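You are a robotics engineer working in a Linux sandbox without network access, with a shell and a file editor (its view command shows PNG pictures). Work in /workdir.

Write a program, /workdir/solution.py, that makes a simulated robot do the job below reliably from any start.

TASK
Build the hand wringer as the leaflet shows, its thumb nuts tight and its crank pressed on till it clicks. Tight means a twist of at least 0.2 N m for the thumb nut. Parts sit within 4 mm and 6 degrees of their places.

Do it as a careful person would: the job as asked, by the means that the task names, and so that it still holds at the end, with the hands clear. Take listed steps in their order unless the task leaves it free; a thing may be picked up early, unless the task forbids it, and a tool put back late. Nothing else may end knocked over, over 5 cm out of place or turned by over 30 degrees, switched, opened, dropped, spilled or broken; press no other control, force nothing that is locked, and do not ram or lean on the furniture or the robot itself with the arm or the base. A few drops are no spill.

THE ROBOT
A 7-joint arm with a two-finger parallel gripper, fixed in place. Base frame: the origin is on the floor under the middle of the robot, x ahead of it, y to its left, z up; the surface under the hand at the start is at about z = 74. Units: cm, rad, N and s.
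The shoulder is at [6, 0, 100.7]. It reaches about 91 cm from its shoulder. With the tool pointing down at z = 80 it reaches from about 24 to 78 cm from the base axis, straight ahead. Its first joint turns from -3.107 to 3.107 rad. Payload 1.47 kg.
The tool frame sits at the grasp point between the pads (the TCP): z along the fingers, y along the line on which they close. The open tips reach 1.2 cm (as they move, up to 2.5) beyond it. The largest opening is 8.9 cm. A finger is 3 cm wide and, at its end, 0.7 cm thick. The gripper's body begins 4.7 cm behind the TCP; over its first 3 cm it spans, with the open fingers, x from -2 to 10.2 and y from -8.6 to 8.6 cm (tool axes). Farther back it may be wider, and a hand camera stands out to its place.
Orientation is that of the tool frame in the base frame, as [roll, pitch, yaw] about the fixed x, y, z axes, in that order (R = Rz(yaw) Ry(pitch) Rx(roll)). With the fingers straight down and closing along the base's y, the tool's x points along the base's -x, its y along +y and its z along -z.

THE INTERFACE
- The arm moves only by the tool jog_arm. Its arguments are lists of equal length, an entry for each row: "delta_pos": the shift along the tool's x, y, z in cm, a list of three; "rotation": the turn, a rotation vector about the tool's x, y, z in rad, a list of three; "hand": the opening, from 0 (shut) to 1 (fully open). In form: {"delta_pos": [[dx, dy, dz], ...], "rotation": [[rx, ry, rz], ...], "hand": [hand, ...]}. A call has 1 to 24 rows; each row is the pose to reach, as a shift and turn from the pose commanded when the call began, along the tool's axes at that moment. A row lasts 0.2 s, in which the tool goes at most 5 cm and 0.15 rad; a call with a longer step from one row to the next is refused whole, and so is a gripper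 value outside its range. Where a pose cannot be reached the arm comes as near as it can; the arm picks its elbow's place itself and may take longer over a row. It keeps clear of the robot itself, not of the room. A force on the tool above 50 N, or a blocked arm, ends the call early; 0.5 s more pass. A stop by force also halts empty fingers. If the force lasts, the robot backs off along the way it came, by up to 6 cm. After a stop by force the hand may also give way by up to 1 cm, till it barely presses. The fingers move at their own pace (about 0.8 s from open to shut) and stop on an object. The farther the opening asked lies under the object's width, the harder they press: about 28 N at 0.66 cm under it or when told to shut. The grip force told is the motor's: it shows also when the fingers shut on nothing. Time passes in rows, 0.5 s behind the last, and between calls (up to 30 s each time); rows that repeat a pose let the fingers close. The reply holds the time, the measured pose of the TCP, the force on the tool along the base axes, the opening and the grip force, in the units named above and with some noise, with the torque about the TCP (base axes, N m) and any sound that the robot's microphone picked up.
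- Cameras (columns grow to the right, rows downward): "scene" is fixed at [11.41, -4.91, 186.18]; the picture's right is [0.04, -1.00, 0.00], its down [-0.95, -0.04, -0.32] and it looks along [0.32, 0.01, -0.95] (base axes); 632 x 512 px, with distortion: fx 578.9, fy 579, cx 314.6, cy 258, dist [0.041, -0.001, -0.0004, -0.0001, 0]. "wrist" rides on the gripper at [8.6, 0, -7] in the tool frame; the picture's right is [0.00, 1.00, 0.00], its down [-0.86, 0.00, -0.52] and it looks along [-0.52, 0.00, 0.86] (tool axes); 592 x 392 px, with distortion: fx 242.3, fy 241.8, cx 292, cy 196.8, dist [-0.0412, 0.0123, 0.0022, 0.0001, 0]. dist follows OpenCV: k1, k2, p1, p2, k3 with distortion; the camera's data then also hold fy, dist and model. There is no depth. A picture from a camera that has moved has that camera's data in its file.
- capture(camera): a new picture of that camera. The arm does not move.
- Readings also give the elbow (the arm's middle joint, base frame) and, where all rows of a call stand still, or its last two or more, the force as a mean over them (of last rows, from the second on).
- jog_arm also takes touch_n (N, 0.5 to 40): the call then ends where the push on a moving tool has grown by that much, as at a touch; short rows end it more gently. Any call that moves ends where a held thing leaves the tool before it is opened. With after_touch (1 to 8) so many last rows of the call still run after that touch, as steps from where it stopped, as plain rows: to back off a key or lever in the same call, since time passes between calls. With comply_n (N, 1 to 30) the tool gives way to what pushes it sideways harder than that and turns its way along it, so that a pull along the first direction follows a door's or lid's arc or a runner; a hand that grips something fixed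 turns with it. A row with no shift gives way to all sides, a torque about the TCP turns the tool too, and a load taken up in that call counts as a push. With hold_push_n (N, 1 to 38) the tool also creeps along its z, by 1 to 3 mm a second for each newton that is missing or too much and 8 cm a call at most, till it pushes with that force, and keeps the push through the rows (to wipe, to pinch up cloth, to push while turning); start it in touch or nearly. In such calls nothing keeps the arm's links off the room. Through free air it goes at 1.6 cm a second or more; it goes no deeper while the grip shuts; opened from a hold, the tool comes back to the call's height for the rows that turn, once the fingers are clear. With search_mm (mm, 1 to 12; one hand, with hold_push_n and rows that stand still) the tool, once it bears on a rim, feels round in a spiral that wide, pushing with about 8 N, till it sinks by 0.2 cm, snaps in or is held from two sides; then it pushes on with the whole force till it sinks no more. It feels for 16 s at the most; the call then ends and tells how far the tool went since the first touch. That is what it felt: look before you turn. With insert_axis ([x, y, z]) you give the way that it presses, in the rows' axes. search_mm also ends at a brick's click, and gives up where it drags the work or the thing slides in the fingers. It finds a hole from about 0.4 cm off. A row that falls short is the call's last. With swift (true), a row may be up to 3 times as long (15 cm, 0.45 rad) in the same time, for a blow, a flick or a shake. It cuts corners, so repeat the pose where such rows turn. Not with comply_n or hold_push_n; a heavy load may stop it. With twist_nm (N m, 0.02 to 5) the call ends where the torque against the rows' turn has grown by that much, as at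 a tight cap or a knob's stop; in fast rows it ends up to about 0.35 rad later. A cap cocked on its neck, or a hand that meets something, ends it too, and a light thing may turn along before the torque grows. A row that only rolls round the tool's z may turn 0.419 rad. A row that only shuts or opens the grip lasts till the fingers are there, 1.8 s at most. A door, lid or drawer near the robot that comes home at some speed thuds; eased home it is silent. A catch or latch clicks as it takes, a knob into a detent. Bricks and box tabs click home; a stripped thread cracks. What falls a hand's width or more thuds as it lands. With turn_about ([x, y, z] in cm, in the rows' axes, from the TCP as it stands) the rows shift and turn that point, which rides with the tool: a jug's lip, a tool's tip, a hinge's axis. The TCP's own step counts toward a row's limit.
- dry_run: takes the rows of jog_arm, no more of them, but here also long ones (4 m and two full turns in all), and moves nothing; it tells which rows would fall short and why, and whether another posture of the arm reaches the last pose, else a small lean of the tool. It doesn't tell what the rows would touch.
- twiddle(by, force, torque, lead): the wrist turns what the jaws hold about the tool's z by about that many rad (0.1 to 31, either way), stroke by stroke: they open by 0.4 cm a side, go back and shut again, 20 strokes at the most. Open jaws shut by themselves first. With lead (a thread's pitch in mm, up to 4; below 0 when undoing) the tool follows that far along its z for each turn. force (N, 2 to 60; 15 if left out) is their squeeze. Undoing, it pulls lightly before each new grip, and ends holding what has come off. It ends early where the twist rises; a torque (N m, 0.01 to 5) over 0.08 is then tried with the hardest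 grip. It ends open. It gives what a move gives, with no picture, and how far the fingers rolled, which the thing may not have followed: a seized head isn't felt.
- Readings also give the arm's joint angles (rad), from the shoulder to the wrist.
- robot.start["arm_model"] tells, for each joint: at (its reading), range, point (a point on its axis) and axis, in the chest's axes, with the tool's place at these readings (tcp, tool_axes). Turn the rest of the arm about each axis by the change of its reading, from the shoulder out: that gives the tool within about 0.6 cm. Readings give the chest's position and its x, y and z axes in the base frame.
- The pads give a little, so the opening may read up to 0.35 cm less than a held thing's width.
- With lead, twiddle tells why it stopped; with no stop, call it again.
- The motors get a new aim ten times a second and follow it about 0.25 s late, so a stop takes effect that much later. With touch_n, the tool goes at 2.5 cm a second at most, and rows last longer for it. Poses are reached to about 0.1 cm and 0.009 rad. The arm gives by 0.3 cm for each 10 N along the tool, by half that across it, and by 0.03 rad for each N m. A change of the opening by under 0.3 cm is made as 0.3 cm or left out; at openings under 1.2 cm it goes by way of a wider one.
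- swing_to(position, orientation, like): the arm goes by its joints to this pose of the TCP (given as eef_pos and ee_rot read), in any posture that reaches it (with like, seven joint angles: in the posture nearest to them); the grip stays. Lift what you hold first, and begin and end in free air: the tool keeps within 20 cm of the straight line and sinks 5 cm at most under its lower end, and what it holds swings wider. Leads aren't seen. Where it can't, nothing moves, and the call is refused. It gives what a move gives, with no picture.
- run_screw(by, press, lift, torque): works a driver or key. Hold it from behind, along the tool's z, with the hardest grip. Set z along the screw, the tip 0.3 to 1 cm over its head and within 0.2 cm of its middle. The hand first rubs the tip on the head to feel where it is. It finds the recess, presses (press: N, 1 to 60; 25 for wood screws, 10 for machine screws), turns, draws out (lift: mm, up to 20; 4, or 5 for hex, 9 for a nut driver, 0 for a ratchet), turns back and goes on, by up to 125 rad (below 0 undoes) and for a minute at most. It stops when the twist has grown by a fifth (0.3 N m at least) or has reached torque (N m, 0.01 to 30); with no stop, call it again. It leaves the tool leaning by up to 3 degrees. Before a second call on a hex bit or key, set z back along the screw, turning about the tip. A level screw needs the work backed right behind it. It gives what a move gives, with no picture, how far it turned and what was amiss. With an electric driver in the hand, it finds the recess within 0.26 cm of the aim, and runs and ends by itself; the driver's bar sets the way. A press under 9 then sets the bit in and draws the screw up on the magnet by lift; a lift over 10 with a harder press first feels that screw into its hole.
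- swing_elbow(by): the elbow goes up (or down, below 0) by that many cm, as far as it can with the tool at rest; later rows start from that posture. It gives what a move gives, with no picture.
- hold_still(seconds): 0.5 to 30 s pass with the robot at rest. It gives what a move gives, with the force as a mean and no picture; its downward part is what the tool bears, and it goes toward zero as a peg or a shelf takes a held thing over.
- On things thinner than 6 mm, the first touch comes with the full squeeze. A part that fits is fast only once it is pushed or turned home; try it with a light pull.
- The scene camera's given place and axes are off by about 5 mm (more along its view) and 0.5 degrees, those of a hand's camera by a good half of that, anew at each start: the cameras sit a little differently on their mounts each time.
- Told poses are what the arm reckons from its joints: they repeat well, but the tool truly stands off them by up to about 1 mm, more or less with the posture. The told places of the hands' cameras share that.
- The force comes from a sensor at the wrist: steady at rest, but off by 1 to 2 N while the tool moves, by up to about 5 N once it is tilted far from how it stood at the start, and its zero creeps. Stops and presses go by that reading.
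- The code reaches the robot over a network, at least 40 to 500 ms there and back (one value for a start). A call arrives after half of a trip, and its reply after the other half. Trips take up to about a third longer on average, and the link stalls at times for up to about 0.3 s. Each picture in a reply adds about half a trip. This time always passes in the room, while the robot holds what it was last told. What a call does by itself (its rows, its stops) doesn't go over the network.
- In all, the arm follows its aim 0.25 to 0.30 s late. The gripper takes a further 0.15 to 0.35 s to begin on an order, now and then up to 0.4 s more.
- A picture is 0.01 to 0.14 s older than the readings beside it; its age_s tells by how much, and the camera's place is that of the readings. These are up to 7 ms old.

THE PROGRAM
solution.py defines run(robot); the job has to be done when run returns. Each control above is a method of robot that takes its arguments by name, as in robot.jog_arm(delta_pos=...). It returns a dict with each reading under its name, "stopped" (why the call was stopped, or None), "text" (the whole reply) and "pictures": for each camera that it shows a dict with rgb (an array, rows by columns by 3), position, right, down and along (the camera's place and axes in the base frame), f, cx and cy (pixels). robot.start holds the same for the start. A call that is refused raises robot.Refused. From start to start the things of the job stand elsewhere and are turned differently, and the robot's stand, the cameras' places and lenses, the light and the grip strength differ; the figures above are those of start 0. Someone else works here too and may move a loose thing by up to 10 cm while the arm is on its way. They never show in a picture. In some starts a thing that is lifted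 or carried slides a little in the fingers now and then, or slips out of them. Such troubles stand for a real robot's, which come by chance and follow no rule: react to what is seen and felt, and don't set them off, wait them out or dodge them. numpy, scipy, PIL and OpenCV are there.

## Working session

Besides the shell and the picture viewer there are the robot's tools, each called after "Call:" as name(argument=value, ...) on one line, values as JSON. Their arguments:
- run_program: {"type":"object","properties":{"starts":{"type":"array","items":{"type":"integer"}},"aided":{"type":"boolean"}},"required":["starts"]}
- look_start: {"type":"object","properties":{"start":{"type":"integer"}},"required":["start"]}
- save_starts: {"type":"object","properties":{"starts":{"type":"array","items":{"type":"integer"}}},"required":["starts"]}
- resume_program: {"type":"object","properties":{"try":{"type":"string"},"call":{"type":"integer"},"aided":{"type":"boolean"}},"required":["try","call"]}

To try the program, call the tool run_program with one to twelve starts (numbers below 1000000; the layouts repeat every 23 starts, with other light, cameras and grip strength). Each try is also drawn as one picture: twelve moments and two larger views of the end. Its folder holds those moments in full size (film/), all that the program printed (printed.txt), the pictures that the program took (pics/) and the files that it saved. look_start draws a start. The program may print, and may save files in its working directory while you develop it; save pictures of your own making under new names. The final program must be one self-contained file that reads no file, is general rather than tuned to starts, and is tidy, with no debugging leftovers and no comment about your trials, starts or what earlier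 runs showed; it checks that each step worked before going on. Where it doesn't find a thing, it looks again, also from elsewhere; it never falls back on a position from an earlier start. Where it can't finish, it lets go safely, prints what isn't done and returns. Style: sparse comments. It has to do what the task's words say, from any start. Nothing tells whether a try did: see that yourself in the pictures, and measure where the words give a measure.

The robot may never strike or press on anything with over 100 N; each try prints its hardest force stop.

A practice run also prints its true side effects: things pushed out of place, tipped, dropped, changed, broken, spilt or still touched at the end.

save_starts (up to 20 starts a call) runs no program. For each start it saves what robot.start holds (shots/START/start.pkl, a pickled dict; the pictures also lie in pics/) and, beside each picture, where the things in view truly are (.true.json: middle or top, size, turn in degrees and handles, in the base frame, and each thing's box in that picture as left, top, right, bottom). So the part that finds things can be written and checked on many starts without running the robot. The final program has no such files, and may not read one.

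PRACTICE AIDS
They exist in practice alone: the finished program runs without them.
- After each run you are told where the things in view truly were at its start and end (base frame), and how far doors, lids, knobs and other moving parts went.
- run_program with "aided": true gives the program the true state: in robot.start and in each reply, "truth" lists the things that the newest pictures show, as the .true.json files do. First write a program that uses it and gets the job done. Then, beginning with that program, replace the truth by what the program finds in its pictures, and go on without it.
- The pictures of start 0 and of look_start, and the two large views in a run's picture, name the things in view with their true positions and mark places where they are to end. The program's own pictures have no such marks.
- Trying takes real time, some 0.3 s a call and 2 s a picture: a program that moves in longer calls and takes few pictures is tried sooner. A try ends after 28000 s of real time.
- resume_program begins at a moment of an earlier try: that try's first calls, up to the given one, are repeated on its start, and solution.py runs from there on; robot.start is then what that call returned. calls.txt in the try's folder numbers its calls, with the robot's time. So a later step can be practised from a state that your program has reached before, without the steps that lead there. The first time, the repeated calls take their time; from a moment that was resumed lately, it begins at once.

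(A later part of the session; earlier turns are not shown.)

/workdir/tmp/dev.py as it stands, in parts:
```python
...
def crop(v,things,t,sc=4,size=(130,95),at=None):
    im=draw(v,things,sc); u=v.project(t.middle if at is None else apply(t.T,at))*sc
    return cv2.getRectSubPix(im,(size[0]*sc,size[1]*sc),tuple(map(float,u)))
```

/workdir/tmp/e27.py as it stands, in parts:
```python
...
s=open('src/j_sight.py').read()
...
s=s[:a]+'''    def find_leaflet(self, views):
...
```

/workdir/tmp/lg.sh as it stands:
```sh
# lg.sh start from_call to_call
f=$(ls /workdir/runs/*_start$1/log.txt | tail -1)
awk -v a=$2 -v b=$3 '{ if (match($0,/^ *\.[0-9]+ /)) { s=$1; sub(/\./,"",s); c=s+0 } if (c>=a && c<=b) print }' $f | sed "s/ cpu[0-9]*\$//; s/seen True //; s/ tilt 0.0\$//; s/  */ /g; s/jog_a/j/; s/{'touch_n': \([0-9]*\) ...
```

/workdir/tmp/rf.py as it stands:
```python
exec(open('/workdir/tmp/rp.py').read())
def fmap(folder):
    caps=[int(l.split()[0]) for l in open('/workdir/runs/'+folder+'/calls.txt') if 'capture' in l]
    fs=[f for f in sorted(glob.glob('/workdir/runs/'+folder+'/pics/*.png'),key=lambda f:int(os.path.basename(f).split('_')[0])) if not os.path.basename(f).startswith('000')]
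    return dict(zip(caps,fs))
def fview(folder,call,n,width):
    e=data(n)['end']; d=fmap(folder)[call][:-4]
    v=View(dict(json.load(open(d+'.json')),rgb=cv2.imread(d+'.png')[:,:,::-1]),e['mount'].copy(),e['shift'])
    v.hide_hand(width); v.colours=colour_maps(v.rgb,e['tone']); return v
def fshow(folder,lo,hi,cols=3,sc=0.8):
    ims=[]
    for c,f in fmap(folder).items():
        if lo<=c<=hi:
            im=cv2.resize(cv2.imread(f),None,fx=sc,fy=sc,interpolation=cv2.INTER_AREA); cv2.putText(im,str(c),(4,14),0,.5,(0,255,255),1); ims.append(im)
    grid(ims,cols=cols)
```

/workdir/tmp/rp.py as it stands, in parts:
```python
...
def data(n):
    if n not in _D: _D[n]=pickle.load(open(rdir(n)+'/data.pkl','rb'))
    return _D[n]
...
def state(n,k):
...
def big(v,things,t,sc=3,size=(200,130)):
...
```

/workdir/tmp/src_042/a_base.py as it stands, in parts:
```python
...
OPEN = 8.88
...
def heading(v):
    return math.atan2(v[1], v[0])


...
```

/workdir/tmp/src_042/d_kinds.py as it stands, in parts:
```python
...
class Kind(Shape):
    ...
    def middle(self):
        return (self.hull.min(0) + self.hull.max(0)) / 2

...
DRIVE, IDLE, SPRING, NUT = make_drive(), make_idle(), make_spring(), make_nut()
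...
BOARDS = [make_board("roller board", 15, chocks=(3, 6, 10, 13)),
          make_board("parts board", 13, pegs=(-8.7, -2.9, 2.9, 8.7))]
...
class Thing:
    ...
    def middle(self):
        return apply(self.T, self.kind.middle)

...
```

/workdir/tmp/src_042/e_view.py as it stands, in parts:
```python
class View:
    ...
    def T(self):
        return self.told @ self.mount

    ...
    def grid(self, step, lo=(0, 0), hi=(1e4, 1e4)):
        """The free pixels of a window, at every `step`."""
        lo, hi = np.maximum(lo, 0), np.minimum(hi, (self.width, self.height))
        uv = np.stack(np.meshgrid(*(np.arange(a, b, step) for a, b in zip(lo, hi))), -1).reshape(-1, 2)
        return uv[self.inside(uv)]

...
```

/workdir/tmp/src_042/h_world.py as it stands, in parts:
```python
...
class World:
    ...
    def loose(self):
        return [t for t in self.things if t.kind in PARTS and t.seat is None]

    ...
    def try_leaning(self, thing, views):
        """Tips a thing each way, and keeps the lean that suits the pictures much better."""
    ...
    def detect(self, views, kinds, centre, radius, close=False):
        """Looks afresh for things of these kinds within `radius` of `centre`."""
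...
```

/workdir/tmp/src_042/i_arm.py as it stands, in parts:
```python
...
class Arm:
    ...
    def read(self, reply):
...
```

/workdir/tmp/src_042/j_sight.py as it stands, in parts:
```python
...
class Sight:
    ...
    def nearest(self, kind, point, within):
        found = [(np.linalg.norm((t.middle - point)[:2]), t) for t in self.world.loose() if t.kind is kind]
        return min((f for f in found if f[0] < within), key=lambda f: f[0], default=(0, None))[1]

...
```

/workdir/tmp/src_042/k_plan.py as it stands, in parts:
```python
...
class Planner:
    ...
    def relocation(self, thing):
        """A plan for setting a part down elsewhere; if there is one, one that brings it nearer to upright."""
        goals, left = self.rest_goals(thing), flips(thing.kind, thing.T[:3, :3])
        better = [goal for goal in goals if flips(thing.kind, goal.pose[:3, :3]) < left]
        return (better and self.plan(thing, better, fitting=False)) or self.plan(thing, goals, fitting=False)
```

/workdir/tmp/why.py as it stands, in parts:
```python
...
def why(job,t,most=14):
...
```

```bash
cd /workdir && export OMP_NUM_THREADS=1 OPENBLAS_NUM_THREADS=1 && bash tmp/lg.sh 96621 678 705 200 | grep -v "^ \.\|snap" | head -20; python3 -c "
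exec(open('tmp/rf.py').read())
c=[c for c in fmap('042_start96621')]; print(c[-26:])
fshow('042_start96621',c[-22],c[-15],4,0.6)"
```

```text
 look at thumb nut [79.82 18.04 75.3 ] yaw 117.4 tilt 90.0 s0.33 terr [ 47.52 -9.76 -15.7 ]
 look thumb nut [79.92 17.83 74.77] yaw -0.0 tilt 0.0 s0.50 terr [ 36.02 -30.67 -16.23]
 plan NONE
 plan 2.2+0.2 w2.6/4.0/4.0 l-21/-21 p[ 0.8 -0.8 0.9] drop 0.0
 > pick
 confirm True s0.44 d[-0. -0.01 0.03] a[-0.01 -0.01 -0. ] terr [ 36.02 -30.68 -16.21]
 memorise d[ 0.01 -0. 0. ] a[-0. 0.02 -0. ] terr [ 36.03 -30.66 -16.15]
 > set_down
 check_load True s0.76 d[-0.02 -0. 0.04] a[-0.02 0.79 -0.01] terr [ 21.72 -13.82 -11.36]
 look at thumb nut [54.05 14.05 75.7 ] yaw 60.9 tilt 0.3 s0.76 terr [ 21.75 -13.75 -15.3 ]
 look thumb nut [53.09 13.79 75.66] yaw -0.0 tilt 0.0 s0.70 terr [ 20.79 -14.01 -15.34]
 plan 0.7+0.1 w2.6/4.0/4.0 l-0/0 p[0. 0. 0.5] drop 0.0
 > pick
[533, 539, 542, 545, 559, 562, 564, 568, 577, 579, 581, 583, 585, 587, 589, 591, 593, 595, 597, 599, 601, 603, 605, 607, 609, 611]
```

View /workdir/tmp/o.png

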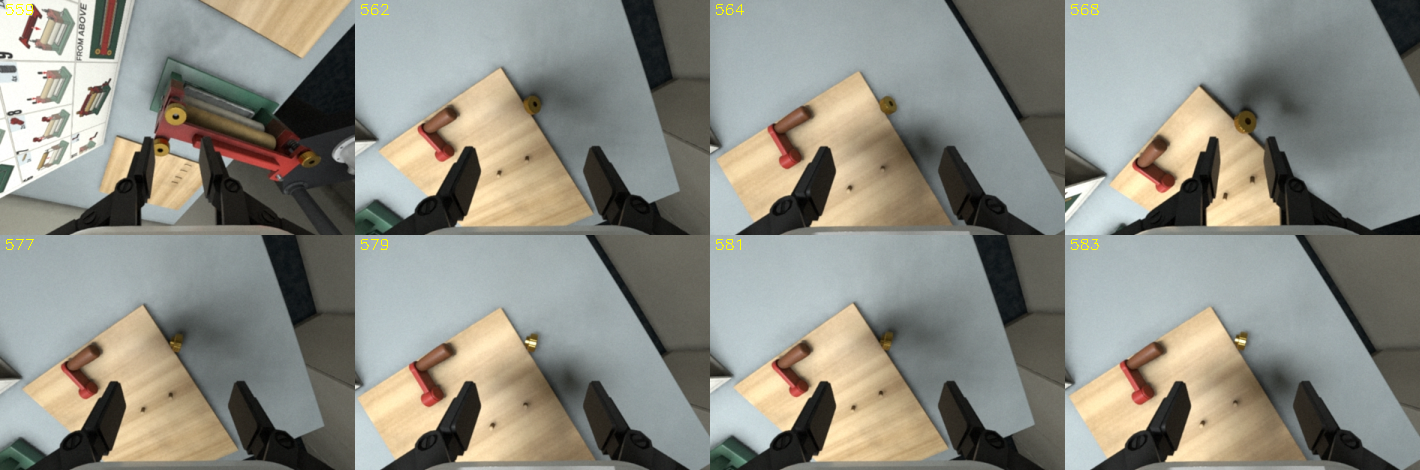

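```bash
cd /workdir && export OMP_NUM_THREADS=1 OPENBLAS_NUM_THREADS=1 && cat tmp/mkres.py; cat tmp/why.py | head -30; cat src/b_kin.py; cat > tmp/t2.py <<'E'
exec(open('tmp/rf.py').read())
F='042_start96621'; n=96621
k=[s['n'] for s in data(n)['snaps'] if s['by']=='confirm' and s['todo']==3][0]
j=state(n,k); w=j.world
def rep(): print([(t.middle.round(2).tolist(),t.T[:3,2].round(2),round(t.score,2)) for t in w.loose() if t.kind is NUT])
rep()
V=lambda *c:[fview(F,x,n,OPEN) for x in c]
vs=V(577,579); w.detect(vs,[NUT],np.array([79.9,17.8,74]),9,True); rep()
t=j.sight.nearest(NUT,np.array([79.9,17.8,74]),4); w.try_leaning(t,vs); rep()
pickle.dump(t.T,open('tmp/nut.pkl','wb'))
t0=time.process_time(); p=j.planner.relocation(t); print(p and p[0].cost,time.process_time()-t0)
E
python3 tmp/t2.py
```

```text
# mkres.py BODYFILE run:call ...   builds a solution.py that goes on from the capture call of these tries
import sys; a=sys.argv[1:]; __name__='x'
exec(open('/workdir/tmp/rp.py').read())
import base64,zlib
ST=[]
for x in a[1:]:
    n,c=x.split(':'); D=data(n); s=[s for s in D['snaps'] if s['call']<=int(c)][-1]; print(n,'snap',s['n'],'call',s['call'],s['by'],'todo',s['todo'],'t',s['reply']['time'])
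    st=dict(D['start']); st['pictures']={c:json.load(open('%s/pics/000_%s.json'%(rdir(n),c))) for c in ('wrist','scene')}
    ST.append(({k:v for k,v in s.items() if k not in('pic','truth')},st))
src=''.join(open(m).read() for m in MODS)+open('/workdir/tmp/wrap.py').read()
src+='\nimport base64,zlib\n_ST=pickle.loads(zlib.decompress(base64.b64decode(%r)))\n'%base64.b64encode(zlib.compress(pickle.dumps(ST)))
src+='''
def _restore(robot):
    s,st=min(_ST,key=lambda x:np.linalg.norm(np.array(x[0]['reply']['eef_pos'])-robot.start['eef_pos']))
    KN={k.name:k for k in PARTS+SCENERY+[BED]}
    st=dict(st); st.update(s['reply']); st.update({k:v for k,v in robot.start.items() if k not in('pictures','arm_model')}); st['stopped']=None; robot.start=st
    job=Job(robot); w,a,g=job.world,job.arm,job.sight; w.dropped=s['dropped']
    for name,T,score,seat,held in s['things']:
        t=Thing(KN[name],T); t.score,t.seat=score,seat; w.things.append(t)
        if held: a.load,a.grasp=t,s['grasp']
    g.mount,g.tone,g.shift=s['mount'].copy(),s['tone'],s['shift']; job.todo=STEPS[len(STEPS)-s['todo']:]
    if 'holds' in s:
        for i,h in s['holds']: job.holds[w.things[i]]=Take(*h)
    else:
      for t in w.fitted(NUT)+w.fitted(BRIDGE):
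        wd,z=(2.6,1.0) if t.kind is NUT else (1.4,1.5); out=g.outward(t.middle)+math.pi
        yaw=out if t.kind is NUT else min((heading(t.T[:3,0])+k*math.pi for k in (0,1)),key=lambda y:abs(wrap(y-out)))
        job.holds[t]=Take(0,inv(t.T)@pose(t.T[:3,3]+UP*(z+tip(wd)),downward(yaw)),wd,wd+1.4)
    return job
'''+open(a[0]).read()
open('/workdir/solution.py','w').write(src)
import sys; a=sys.argv[1:]; sys.argv=['x','-']
exec(open('/workdir/tmp/sim.py').read())
def failed(n,seed):
    n,th=pickle.load(open('/workdir/tmp/fail_%s_%s.pkl'%(n,seed),'rb')); st,_=world_of(n); r=Sim(st); job=Job(r); r.job=job
    for name,T,seat in th: t=Thing(KN[name],T); t.seat=seat; job.world.things.append(t)
    return job
def blocker(w,balls,skip=()):
    c=[(round(float((t.distance(balls[:,:3])-balls[:,3]).min()-t.kind.berth),2),t.kind.name[:8]) for t in w.things if t not in skip]+[(round(float((balls[:,2]-balls[:,3]).min()-TABLE),2),'table')]
    return min(c)
def why(job,t,most=14):
    P=job.planner; print(t.kind.name,t.middle,'tilt %.0f'%tilt(t),'r%.0f'%np.linalg.norm((t.middle-job.arm.kin.shoulder)[:2]),[(o.kind.name[:6],round(float(o.distance(apply(t.T,t.kind.skin)).min()),1)) for o in job.world.things if o is not t and o.distance(apply(t.T,t.kind.skin)).min()<4])
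    rows=[]
    for cost,g,wd in grasps(t):
        T=t.T@g; way=upward(clear_of(t,T,wd)); balls=np.vstack([placed(moved(T,s),hand_balls(round(min(OPEN,wd+.7),1))) for s in way])
        b=min(blocker(job.world,balls),blocker(job.world,placed(T,hand_balls(round(wd,1))),[t])); rc=P.reach_cost(T,way,t)
        rows.append((rc==np.inf,-b[0],'%.1f w%.1f lean %.0f %s'%(cost,wd,math.degrees(math.acos(-T[2,2])),apply(g,(0,0,tip(wd))).round(1)),b,'reach %.1f'%rc))
    print(len(rows),'grasps',sum(not r[0] for r in rows),'reachable')
    for r in sorted(rows)[:most]: print('   ',*r[2:])
if a and a[0]!='-':
    job=failed(a[0],a[1])
    for t in job.world.loose():
        if t.kind.name.startswith(a[2]): why(job,t,int(a[3]) if len(a)>3 else 6)


class Kinematics:
    """The arm's geometry, from its model in robot.start."""

    def __init__(self, start):
        m = start["arm_model"]
        chest = pose(start["chest position"], np.array(start["chest axes"]).T)
        self.at = np.array(m["at"])
        self.lo, self.hi = np.array(m["range"]).T
        self.point = apply(chest, m["point"])
        self.axis = unit(np.array(m["axis"]) @ chest[:3, :3].T)
        u, _, vt = np.linalg.svd(np.array(m["tool_axes"]).T)
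        self.tool = chest @ pose(m["tcp"], u @ vt)
        self.shoulder = self.point[1]

    def forward(self, q):
        R, t = np.eye(3), np.zeros(3)
        points, axes = np.zeros((7, 3)), np.zeros((7, 3))
        for i in range(7):
            points[i], axes[i] = R @ self.point[i] + t, R @ self.axis[i]
            R = R @ turn(self.axis[i] * (q[i] - self.at[i]))
            t = points[i] - R @ self.point[i]
        return pose(t, R) @ self.tool, points, axes

    def links(self, q):
        """The forearm and wrist as balls [x, y, z, radius]."""
        T, points, _ = self.forward(q)
        wrist = points[5] + (points[6] - points[5]) @ (np.eye(3) - np.outer(T[:3, 2], T[:3, 2]))
        X = np.vstack([np.linspace(points[3], points[5], 6), wrist])
        return np.c_[X, np.full(len(X), 6.5)]

    def descend(self, T, q, rest, margin, anyway=False):
        lo, hi = self.lo + margin, self.hi - margin
        lo[3], hi[3] = 0.4 + 0.77 * margin, 3.16 - 0.5 * margin
        pull = np.array([0.0, 0.0, 1.0, 0.0, 0.3, 0.0, 0.0])
        q = np.clip(q, lo, hi)
        for i in range(60):
            F, points, axes = self.forward(q)
            e = np.r_[(T[:3, 3] - F[:3, 3]) / 30, cv2.Rodrigues(T[:3, :3] @ F[:3, :3].T)[0].ravel()]
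            if i > 12 and e @ e < 1e-7:
                return q
            J = np.vstack([np.cross(axes, F[:3, 3] - points).T / 30, axes.T])
            want = 0.5 * pull * (rest - q) * (i < 12)
            free = np.ones(7)
            for _ in range(3):
                A = J * free
                dq = want * free + A.T @ np.linalg.solve(A @ A.T + 1e-3 * np.eye(6), e - A @ want)
                stuck = ((q <= lo) & (dq < 0)) | ((q >= hi) & (dq > 0))
                if not stuck.any():
                    break
                free[stuck] = 0
            q = np.clip(q + dq * min(1.0, 0.4 / (np.abs(dq).max() + 1e-9)), lo, hi)
        return q if anyway else None

    def solve(self, T, near=None, margin=0.3):
        """Elbow-up joint angles for a tool pose, well inside the limits; None if there are none."""
        out = heading(T[:3, 3] - self.shoulder)
        roll = wrap(out - heading(T[:3, 0]))
        seeds = [(0.0, roll)]
        if abs(roll) > 2.2:
            seeds += [(s * 0.7, s * 2.5) for s in (-1, 1)] + [(-s * 0.7, s * 2.5) for s in (-1, 1)]
        best, best_cost = None, np.inf
        for swivel, q7 in seeds:
            rest = np.array([out, 0.3, swivel, 1.6, 0.0, 1.2, q7])
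            q = self.descend(T, rest.copy(), rest, margin)
            if q is not None and q[1] > -0.95 and abs(q[2]) < 1.6 and abs(q[4]) < 1.9:
                cost = abs(q[2]) + abs(q[4]) + (0 if near is None else 0.3 * np.abs(q - near).max())
                if cost < best_cost:
                    best, best_cost = q, cost
        return best

    def stretch(self, T, near=None):
        """As solve, but close to the limits, and a hair short of T, where that is the only way."""
        q = self.solve(T, near)
        return self.solve(moved(T, 0.3 * unit(self.shoulder - T[:3, 3])), near, 0.08) if q is None else q
[([79.92, 17.83, 74.77], array([-0.,  0.,  1.]), np.float64(0.5))]
[([79.4, 17.71, 75.27], array([ 0.71, -0.71, -0.  ]), np.float64(0.32))]
[([79.4, 17.71, 75.27], array([ 0.71, -0.71, -0.  ]), np.float64(0.32))]
1.7241147736371236 6.144543821000001
```

```bash
cd /workdir && export OMP_NUM_THREADS=1 OPENBLAS_NUM_THREADS=1 && cat > tmp/t2.py <<'E'
exec(open('tmp/rf.py').read())
exec(open('tmp/why.py').read().split("def blocker")[1].join(['def blocker','']).split('if a and')[0])
F='042_start96621'; n=96621
k=[s['n'] for s in data(n)['snaps'] if s['by']=='confirm' and s['todo']==3][0]
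j=state(n,k); w=j.world
def rep(): print([(t.middle.round(2).tolist(),t.T[:3,2].round(2),round(t.score,2)) for t in w.loose() if t.kind is NUT])
V=lambda *c:[fview(F,x,n,OPEN) for x in c]
print([(t.kind.name,t.T[:3,3],heading(t.T[:3,0])) for t in w.things if t.kind in BOARDS])
ims=[]
for c in (577,581,585,589):
    vs=V(c,c+2); w.detect(vs,[NUT],np.array([79.9,17.8,74]),9,True)
    t=j.sight.nearest(NUT,np.array([79.9,17.8,74]),4); w.try_leaning(t,vs); rep()
    p=j.planner.relocation(t); print(p and p[0].cost)
    j.planner.snags.append(t.T)
    if c==577:
        why(j,t,8)
        for v in vs: ims+=[big(v,w.things,t,5,(70,60))]; ims+=[crop(v,[b for b in w.things if b.kind in BOARDS],t,5,(70,60))]
grid(ims,cols=4)
E
python3 tmp/t2.py
```

```text
[('parts board', array([62.74, 20.7 , 73.81]), 0.788573172568684), ('roller board', array([16.14, 65.86, 73.98]), 0.7413827440928145)]
[([79.4, 17.71, 75.27], array([ 0.71, -0.71, -0.  ]), np.float64(0.32))]
1.7241147736371236
thumb nut [79.4  17.71 75.27] tilt 90 r76 [('parts ', 0.2)]
226 grasps 88 reachable
    1.8 w2.6 lean 45 [-0.4 -0.   2. ] (0.38, 'thumb nu') reach 0.5
    2.6 w2.6 lean 60 [-0.6 -0.   1.9] (0.38, 'thumb nu') reach 0.6
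    1.1 w2.6 lean 21 [0.1 0.  2.1] (0.37, 'thumb nu') reach 0.5
    1.1 w2.6 lean 21 [0.1 0.  2.1] (0.37, 'thumb nu') reach 0.6
    1.3 w2.6 lean 30 [-0.1 -0.   2.1] (0.37, 'thumb nu') reach 0.4
    1.3 w2.6 lean 30 [-0.1 -0.   2.1] (0.37, 'thumb nu') reach 0.4
    1.5 w2.6 lean 37 [-0.2 -0.   2.1] (0.37, 'thumb nu') reach 0.4
    1.5 w2.6 lean 37 [-0.2 -0.   2.1] (0.37, 'thumb nu') reach 0.4
[([80.0, 17.6, 75.07], array([-0.32, -0.32,  0.89]), np.float64(0.31))]
2.5991227423379013
[([79.41, 17.7, 75.28], array([ 0.7 , -0.72, -0.  ]), np.float64(0.31))]
1.7409740497521746
[([80.1, 17.71, 75.28], array([-0.63, -0.77,  0.  ]), np.float64(0.31))]
4.303801359705376
```

View /workdir/tmp/o.png

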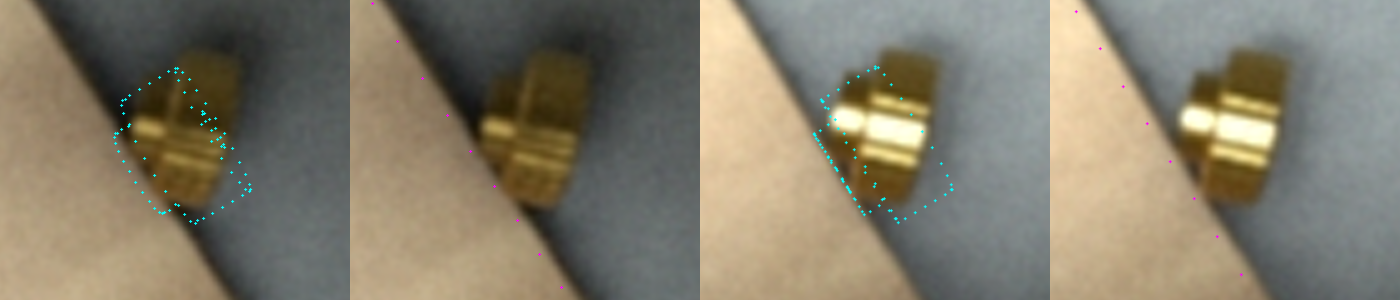

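```bash
cd /workdir && bash tmp/lg.sh 96621 645 678 170 | grep -v "snap\|swing" | tail -32; cat tmp/ed.py; sed -n 1,60p tmp/sim.py
```

```text
 confirm True s0.69 d[-0.02 -0.01 -0.03] a[-0.04 0.03 0. ] terr [-0.02 -0.03 -0.07]
 .655 j 5 [ 0.01 -0.02 4.43] T5 t1435 [52.6 32.05 77.61] F [1.0 0.6 -0.1] [-0.1 0.14 0.04] w 3.96 
 .656 j 4 [0. 0. 0.6] T5 t1437 [52.61 32.07 76.98] F [1.0 0.8 -0.3] [-0.13 0.14 0.04] w 3.96 
 .657 j 3 [0. 0. 0.] t1439 [52.62 32.08 77.0] F [0.94 0.59 -0.07] [-0.1 0.15 0.03] w 2.68 
 memorise d[ 0.01 0. -0. ] a[0.01 0.18 0. ] terr [ 0.04 -0.01 -0.05]
 .659 j 4 [-0. -0. -5.] t1440 [52.59 32.04 82.06] F [0.8 0.8 -0.9] [-0.13 0.12 0.04] w 2.68 
 > mount
 .660 j 8 [ -0. -0.02 -18. ] t1443 [52.57 32.1 100.01] F [1.1 0.5 -1.0] [-0.07 0.15 0.04] w 2.68 
 .662 j 1 [ 0. -0. 2.45] t1447 [32.2 27.75 97.58] F [1.0 0.5 -0.7] [-0.09 0.13 0.03] w 2.68 
 .663 j 1 [ 0. -0. 2.45] T12 t1448 [32.16 27.71 95.1] F [1.0 0.4 -0.8] [-0.08 0.14 0.04] w 2.68 
 check_load True s0.78 d[ 0.04 0. -0.02] a[0. 0.34 0. ] terr [ 0.01 0.07 -0.03]
 track_bed True s0.71 d[ 0.04 0. -0.01] a[ 0. -0. 0.01]
 > to [32.18 27.69 93.23]
 .665 j 3 [0. 0.03 0.63] T5 t1450 [32.2 27.73 94.5] F [1.12 0.57 -0.69] [-0.1 0.19 0.04] w 2.68 
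 .666 j 17 [ 0.01 -0. 1. ] T3 t1453 [32.2 27.69 94.01] F [2.2 -0.1 -1.4] [-0.11 0.13 0.02] w 2.64 row 10: TOUCH; the commanded pose now lies on the rows line as far along
 .667 j 15 [ 0.05 -0.04 0.03] t1457 [32.21 27.8 93.99] F [1.5 3.4 -1.1] [-0.09 0.19 0.07] w 2.64 
 .668 j 5 [ 0. -0. 0.2] T3 t1458 [32.21 27.8 93.99] F [0.8 1.4 0.3] [-0.07 0.13 0.02] w 2.64 row 5: TOUCH; the commanded pose now lies on the rows line as far along as th
 start_thread True left [0.03 0.11 0.76]
 .669 j 3 [0. 0. 0.] t1460 [32.23 27.72 93.97] F [1.02 0.91 -0.12] [-0.08 0.11 0.04] w 4.16 
 .670 j 13 [ 0.04 0. -0.14] t1464 [32.24 27.75 94.06] F [1.0 0.6 -0.2] [-0.1 0.14 0.04] w 4.16 
 .671 twidd {by: 31 torque: 0.28 lead: 1.25} t1528 [32.32 27.76 93.73] F [1.16 0.45 -0.3] [-0.06 0.18 0.04] w 4.07 (fingers rolled 18.5) (strokes 7)
 .672 j 2 [ 0. 0. -0.03] T5 t1529 [32.32 27.76 93.73] F [1.3 0.4 -0.4] [-0.07 0.18 0.04] w 4.07 
 .673 twidd {by: 31 torque: 0.28 lead: 1.25} t1592 [32.37 27.82 93.61] F [0.75 0.64 -0.22] [-0.07 0.1 0.04] w 4.05 (fingers rolled 15.882) (strokes 6)
 .674 j 2 [-0. -0. 0.16] T5 t1593 [32.37 27.8 93.5] F [0.7 0.4 -0.4] [-0.04 0.09 0.04] w 4.05 
 .675 twidd {by: 31 torque: 0.28 lead: 1.25} t1618 [32.37 27.75 93.49] F [0.81 0.43 -0.35] [-0.06 0.12 0.03] w 3.96 the twist at the wrist rose to the torque asked for (f
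 tighten (True 36.284) left [0.16 0.03 0.08]
 .676 j 3 [0. 0. 0.] t1619 [32.37 27.75 93.49] F [0.77 0.37 -0.36] [-0.03 0.11 0.04] w 3.96 
 .677 j 4 [-0.1 -0.03 -6. ] t1621 [32.3 27.72 99.53] F [0.9 0.4 -0.3] [-0.04 0.12 0.04] w 3.96 
 track_bed True s0.56 d[-0.02 0.07 -0.01] a[ 0. 0. -0.03]
 check_seat True s0.63 d[ 0.05 -0.02 -0.1 ] a[ 1.22 -0.13 0.02] terr [-0.12 -0. -0.03]
step done
STEP thumb nut [-11.5 3. 16.2] call 678
def sub(p,a,b,n=1):
    p='/workdir/'+p; s=open(p).read(); assert a in s,(p,a); open(p,'w').write(s.replace(a,b) if n==0 else s.replace(a,b,n))
def between(p,a,b,new):
    p='/workdir/'+p; s=open(p).read(); i=s.index(a); j=s.index(b,i+1) if b else len(s); open(p,'w').write(s[:i]+new+s[j:])
# kinematic simulation: sim.py SEED world...   (world = start number with fit2.pkl or data.pkl)
__name__='x'
exec(open('/workdir/tmp/rp.py').read())
def world_of(n):
    if n<200:
        d=rundir(n); D=pickle.load(open(d+'/data.pkl','rb')); m,th=pickle.load(open(d+'/fit2.pkl','rb')); st=dict(D['start'])
    else:
        D=data(n); s=[s for s in D['snaps'] if len(s['things'])>10][0]; th=[(t[0],t[1]) for t in s['things']]; st=dict(D['start']); d=rdir(n)
    st['pictures']={c:json.load(open('%s/pics/000_%s.json'%(d,c))) for c in ('wrist','scene')}
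    st.setdefault('stopped',None)
    return st,[Thing(KN[a],T) for a,T in th]
NOTES=[]
def note(*a): NOTES.append(' '.join(str(x) for x in a))
class Sim:
    class Refused(Exception): pass
    def __init__(s,st):
        s.start=st; s.kin=Kinematics(st); s.q=np.array(st['joint angles']); s.T=s.aim=T_of(st); s.w=8.88; s.job=None; s.calls=0; s.t=0
        s.q=s.kin.descend(s.T,s.q,s.q,0,True)
    def reply(s,stopped=None):
        s.calls+=1
        return {'eef_pos':s.T[:3,3].tolist(),'ee_rot':Rotation.from_matrix(s.T[:3,:3]).as_euler('xyz').tolist(),'joint angles':s.q.tolist(),'grip_width':s.w,'ft_force':[0,0,0],'stopped':stopped,'gripper_force':0,'fingers rolled':38}
    def check(s,T,q,what,lim):
        a=s.job.arm; r=a.room(T,q)
        if r<lim: note('CLOSE %.2f'%r,what,sys._getframe(4).f_code.co_name,s.job.todo and s.job.todo[0][0].name)
    def jog_arm(s,delta_pos,rotation,hand,**o):
        A=s.aim; caller=sys._getframe(2).f_code.co_name; prev=A
        for d,r in zip(delta_pos,rotation):
            T=A@pose(d,turn(r)); far,ang=apart(prev,T); assert far<5 and ang<.15,(far,ang); prev=T
            s.t+=max(.2,far/2.5 if 'touch_n' in o else 0)
            q=s.kin.descend(T,s.q,s.q,0.02,True); F=s.kin.forward(q)[0]
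            if apart(F,T)[0]>.2 or apart(F,T)[1]>.02:
                note('SHORT',caller,sys._getframe(3).f_code.co_name,q); s.q,s.T,s.aim=q,F,F; return s.reply()
            if np.abs(q-s.q).max()>.6: note('JUMP',caller,s.q,q)
            s.q,s.T,s.aim=q,T,T
            if caller=='steer': s.check(T,q,'steer',0.3)
        s.t+=.7
        s.w=hand[-1]*OPEN if hand[-1]>0 else (s.w if s.job.arm.load else s.job.want)
        return s.reply()
    def swing_to(s,position,orientation,like):
        s.T=s.aim=pose(position,Rotation.from_euler('xyz',orientation).as_matrix()); s.t+=1+np.abs(s.q-like).max(); s.q=np.array(like)
        if s.q[1]<-.85: note('LOWQ1',s.q,sys._getframe(4).f_code.co_name)
        return s.reply()
    def twiddle(s,**k): s.w=4; s.t+=140; return s.reply('rose to the torque')
Sight.snap=lambda s:1
def _look(s,t):
    v=s.close_views(t)
    if len(v)<2: note('VIEWS',len(v),t.kind.name,t.middle)
    return t
Sight.look=_look; Sight.confirm=lambda s,t:True; Sight.memorise=lambda s:None; Sight.check_load=lambda s,v:True; Sight.track_bed=lambda s,v:True
Sight.check_seat=lambda s,t:t
def _survey(s):
    s.arm.grip(OPEN); th=s.world.things; s.world.things=[]
    v=s.sweep(53, 40, (-48, -24, 0, 24, 48)); s.world.things=th; bed=s.world.of(BED)[0]; facing = s.outward(bed.middle) + math.pi
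    near = s.visit(eye_pose(bed.T[:3, 3] + 6 * UP, facing + a, 0.35, 31) for a in (-1.9, 0, 1.9))
    if len(v)<5 or len(near)<2: note('SURVEY',len(v),len(near))
Sight.survey=_survey
def _search(s,k): raise Failure('missing '+k[0].name)
Sight.search=_search
def _fit(s,T,seat,drop): return s.arm.line(moved(T,UP*drop))
Job.lower=Job.press_on=_fit
```

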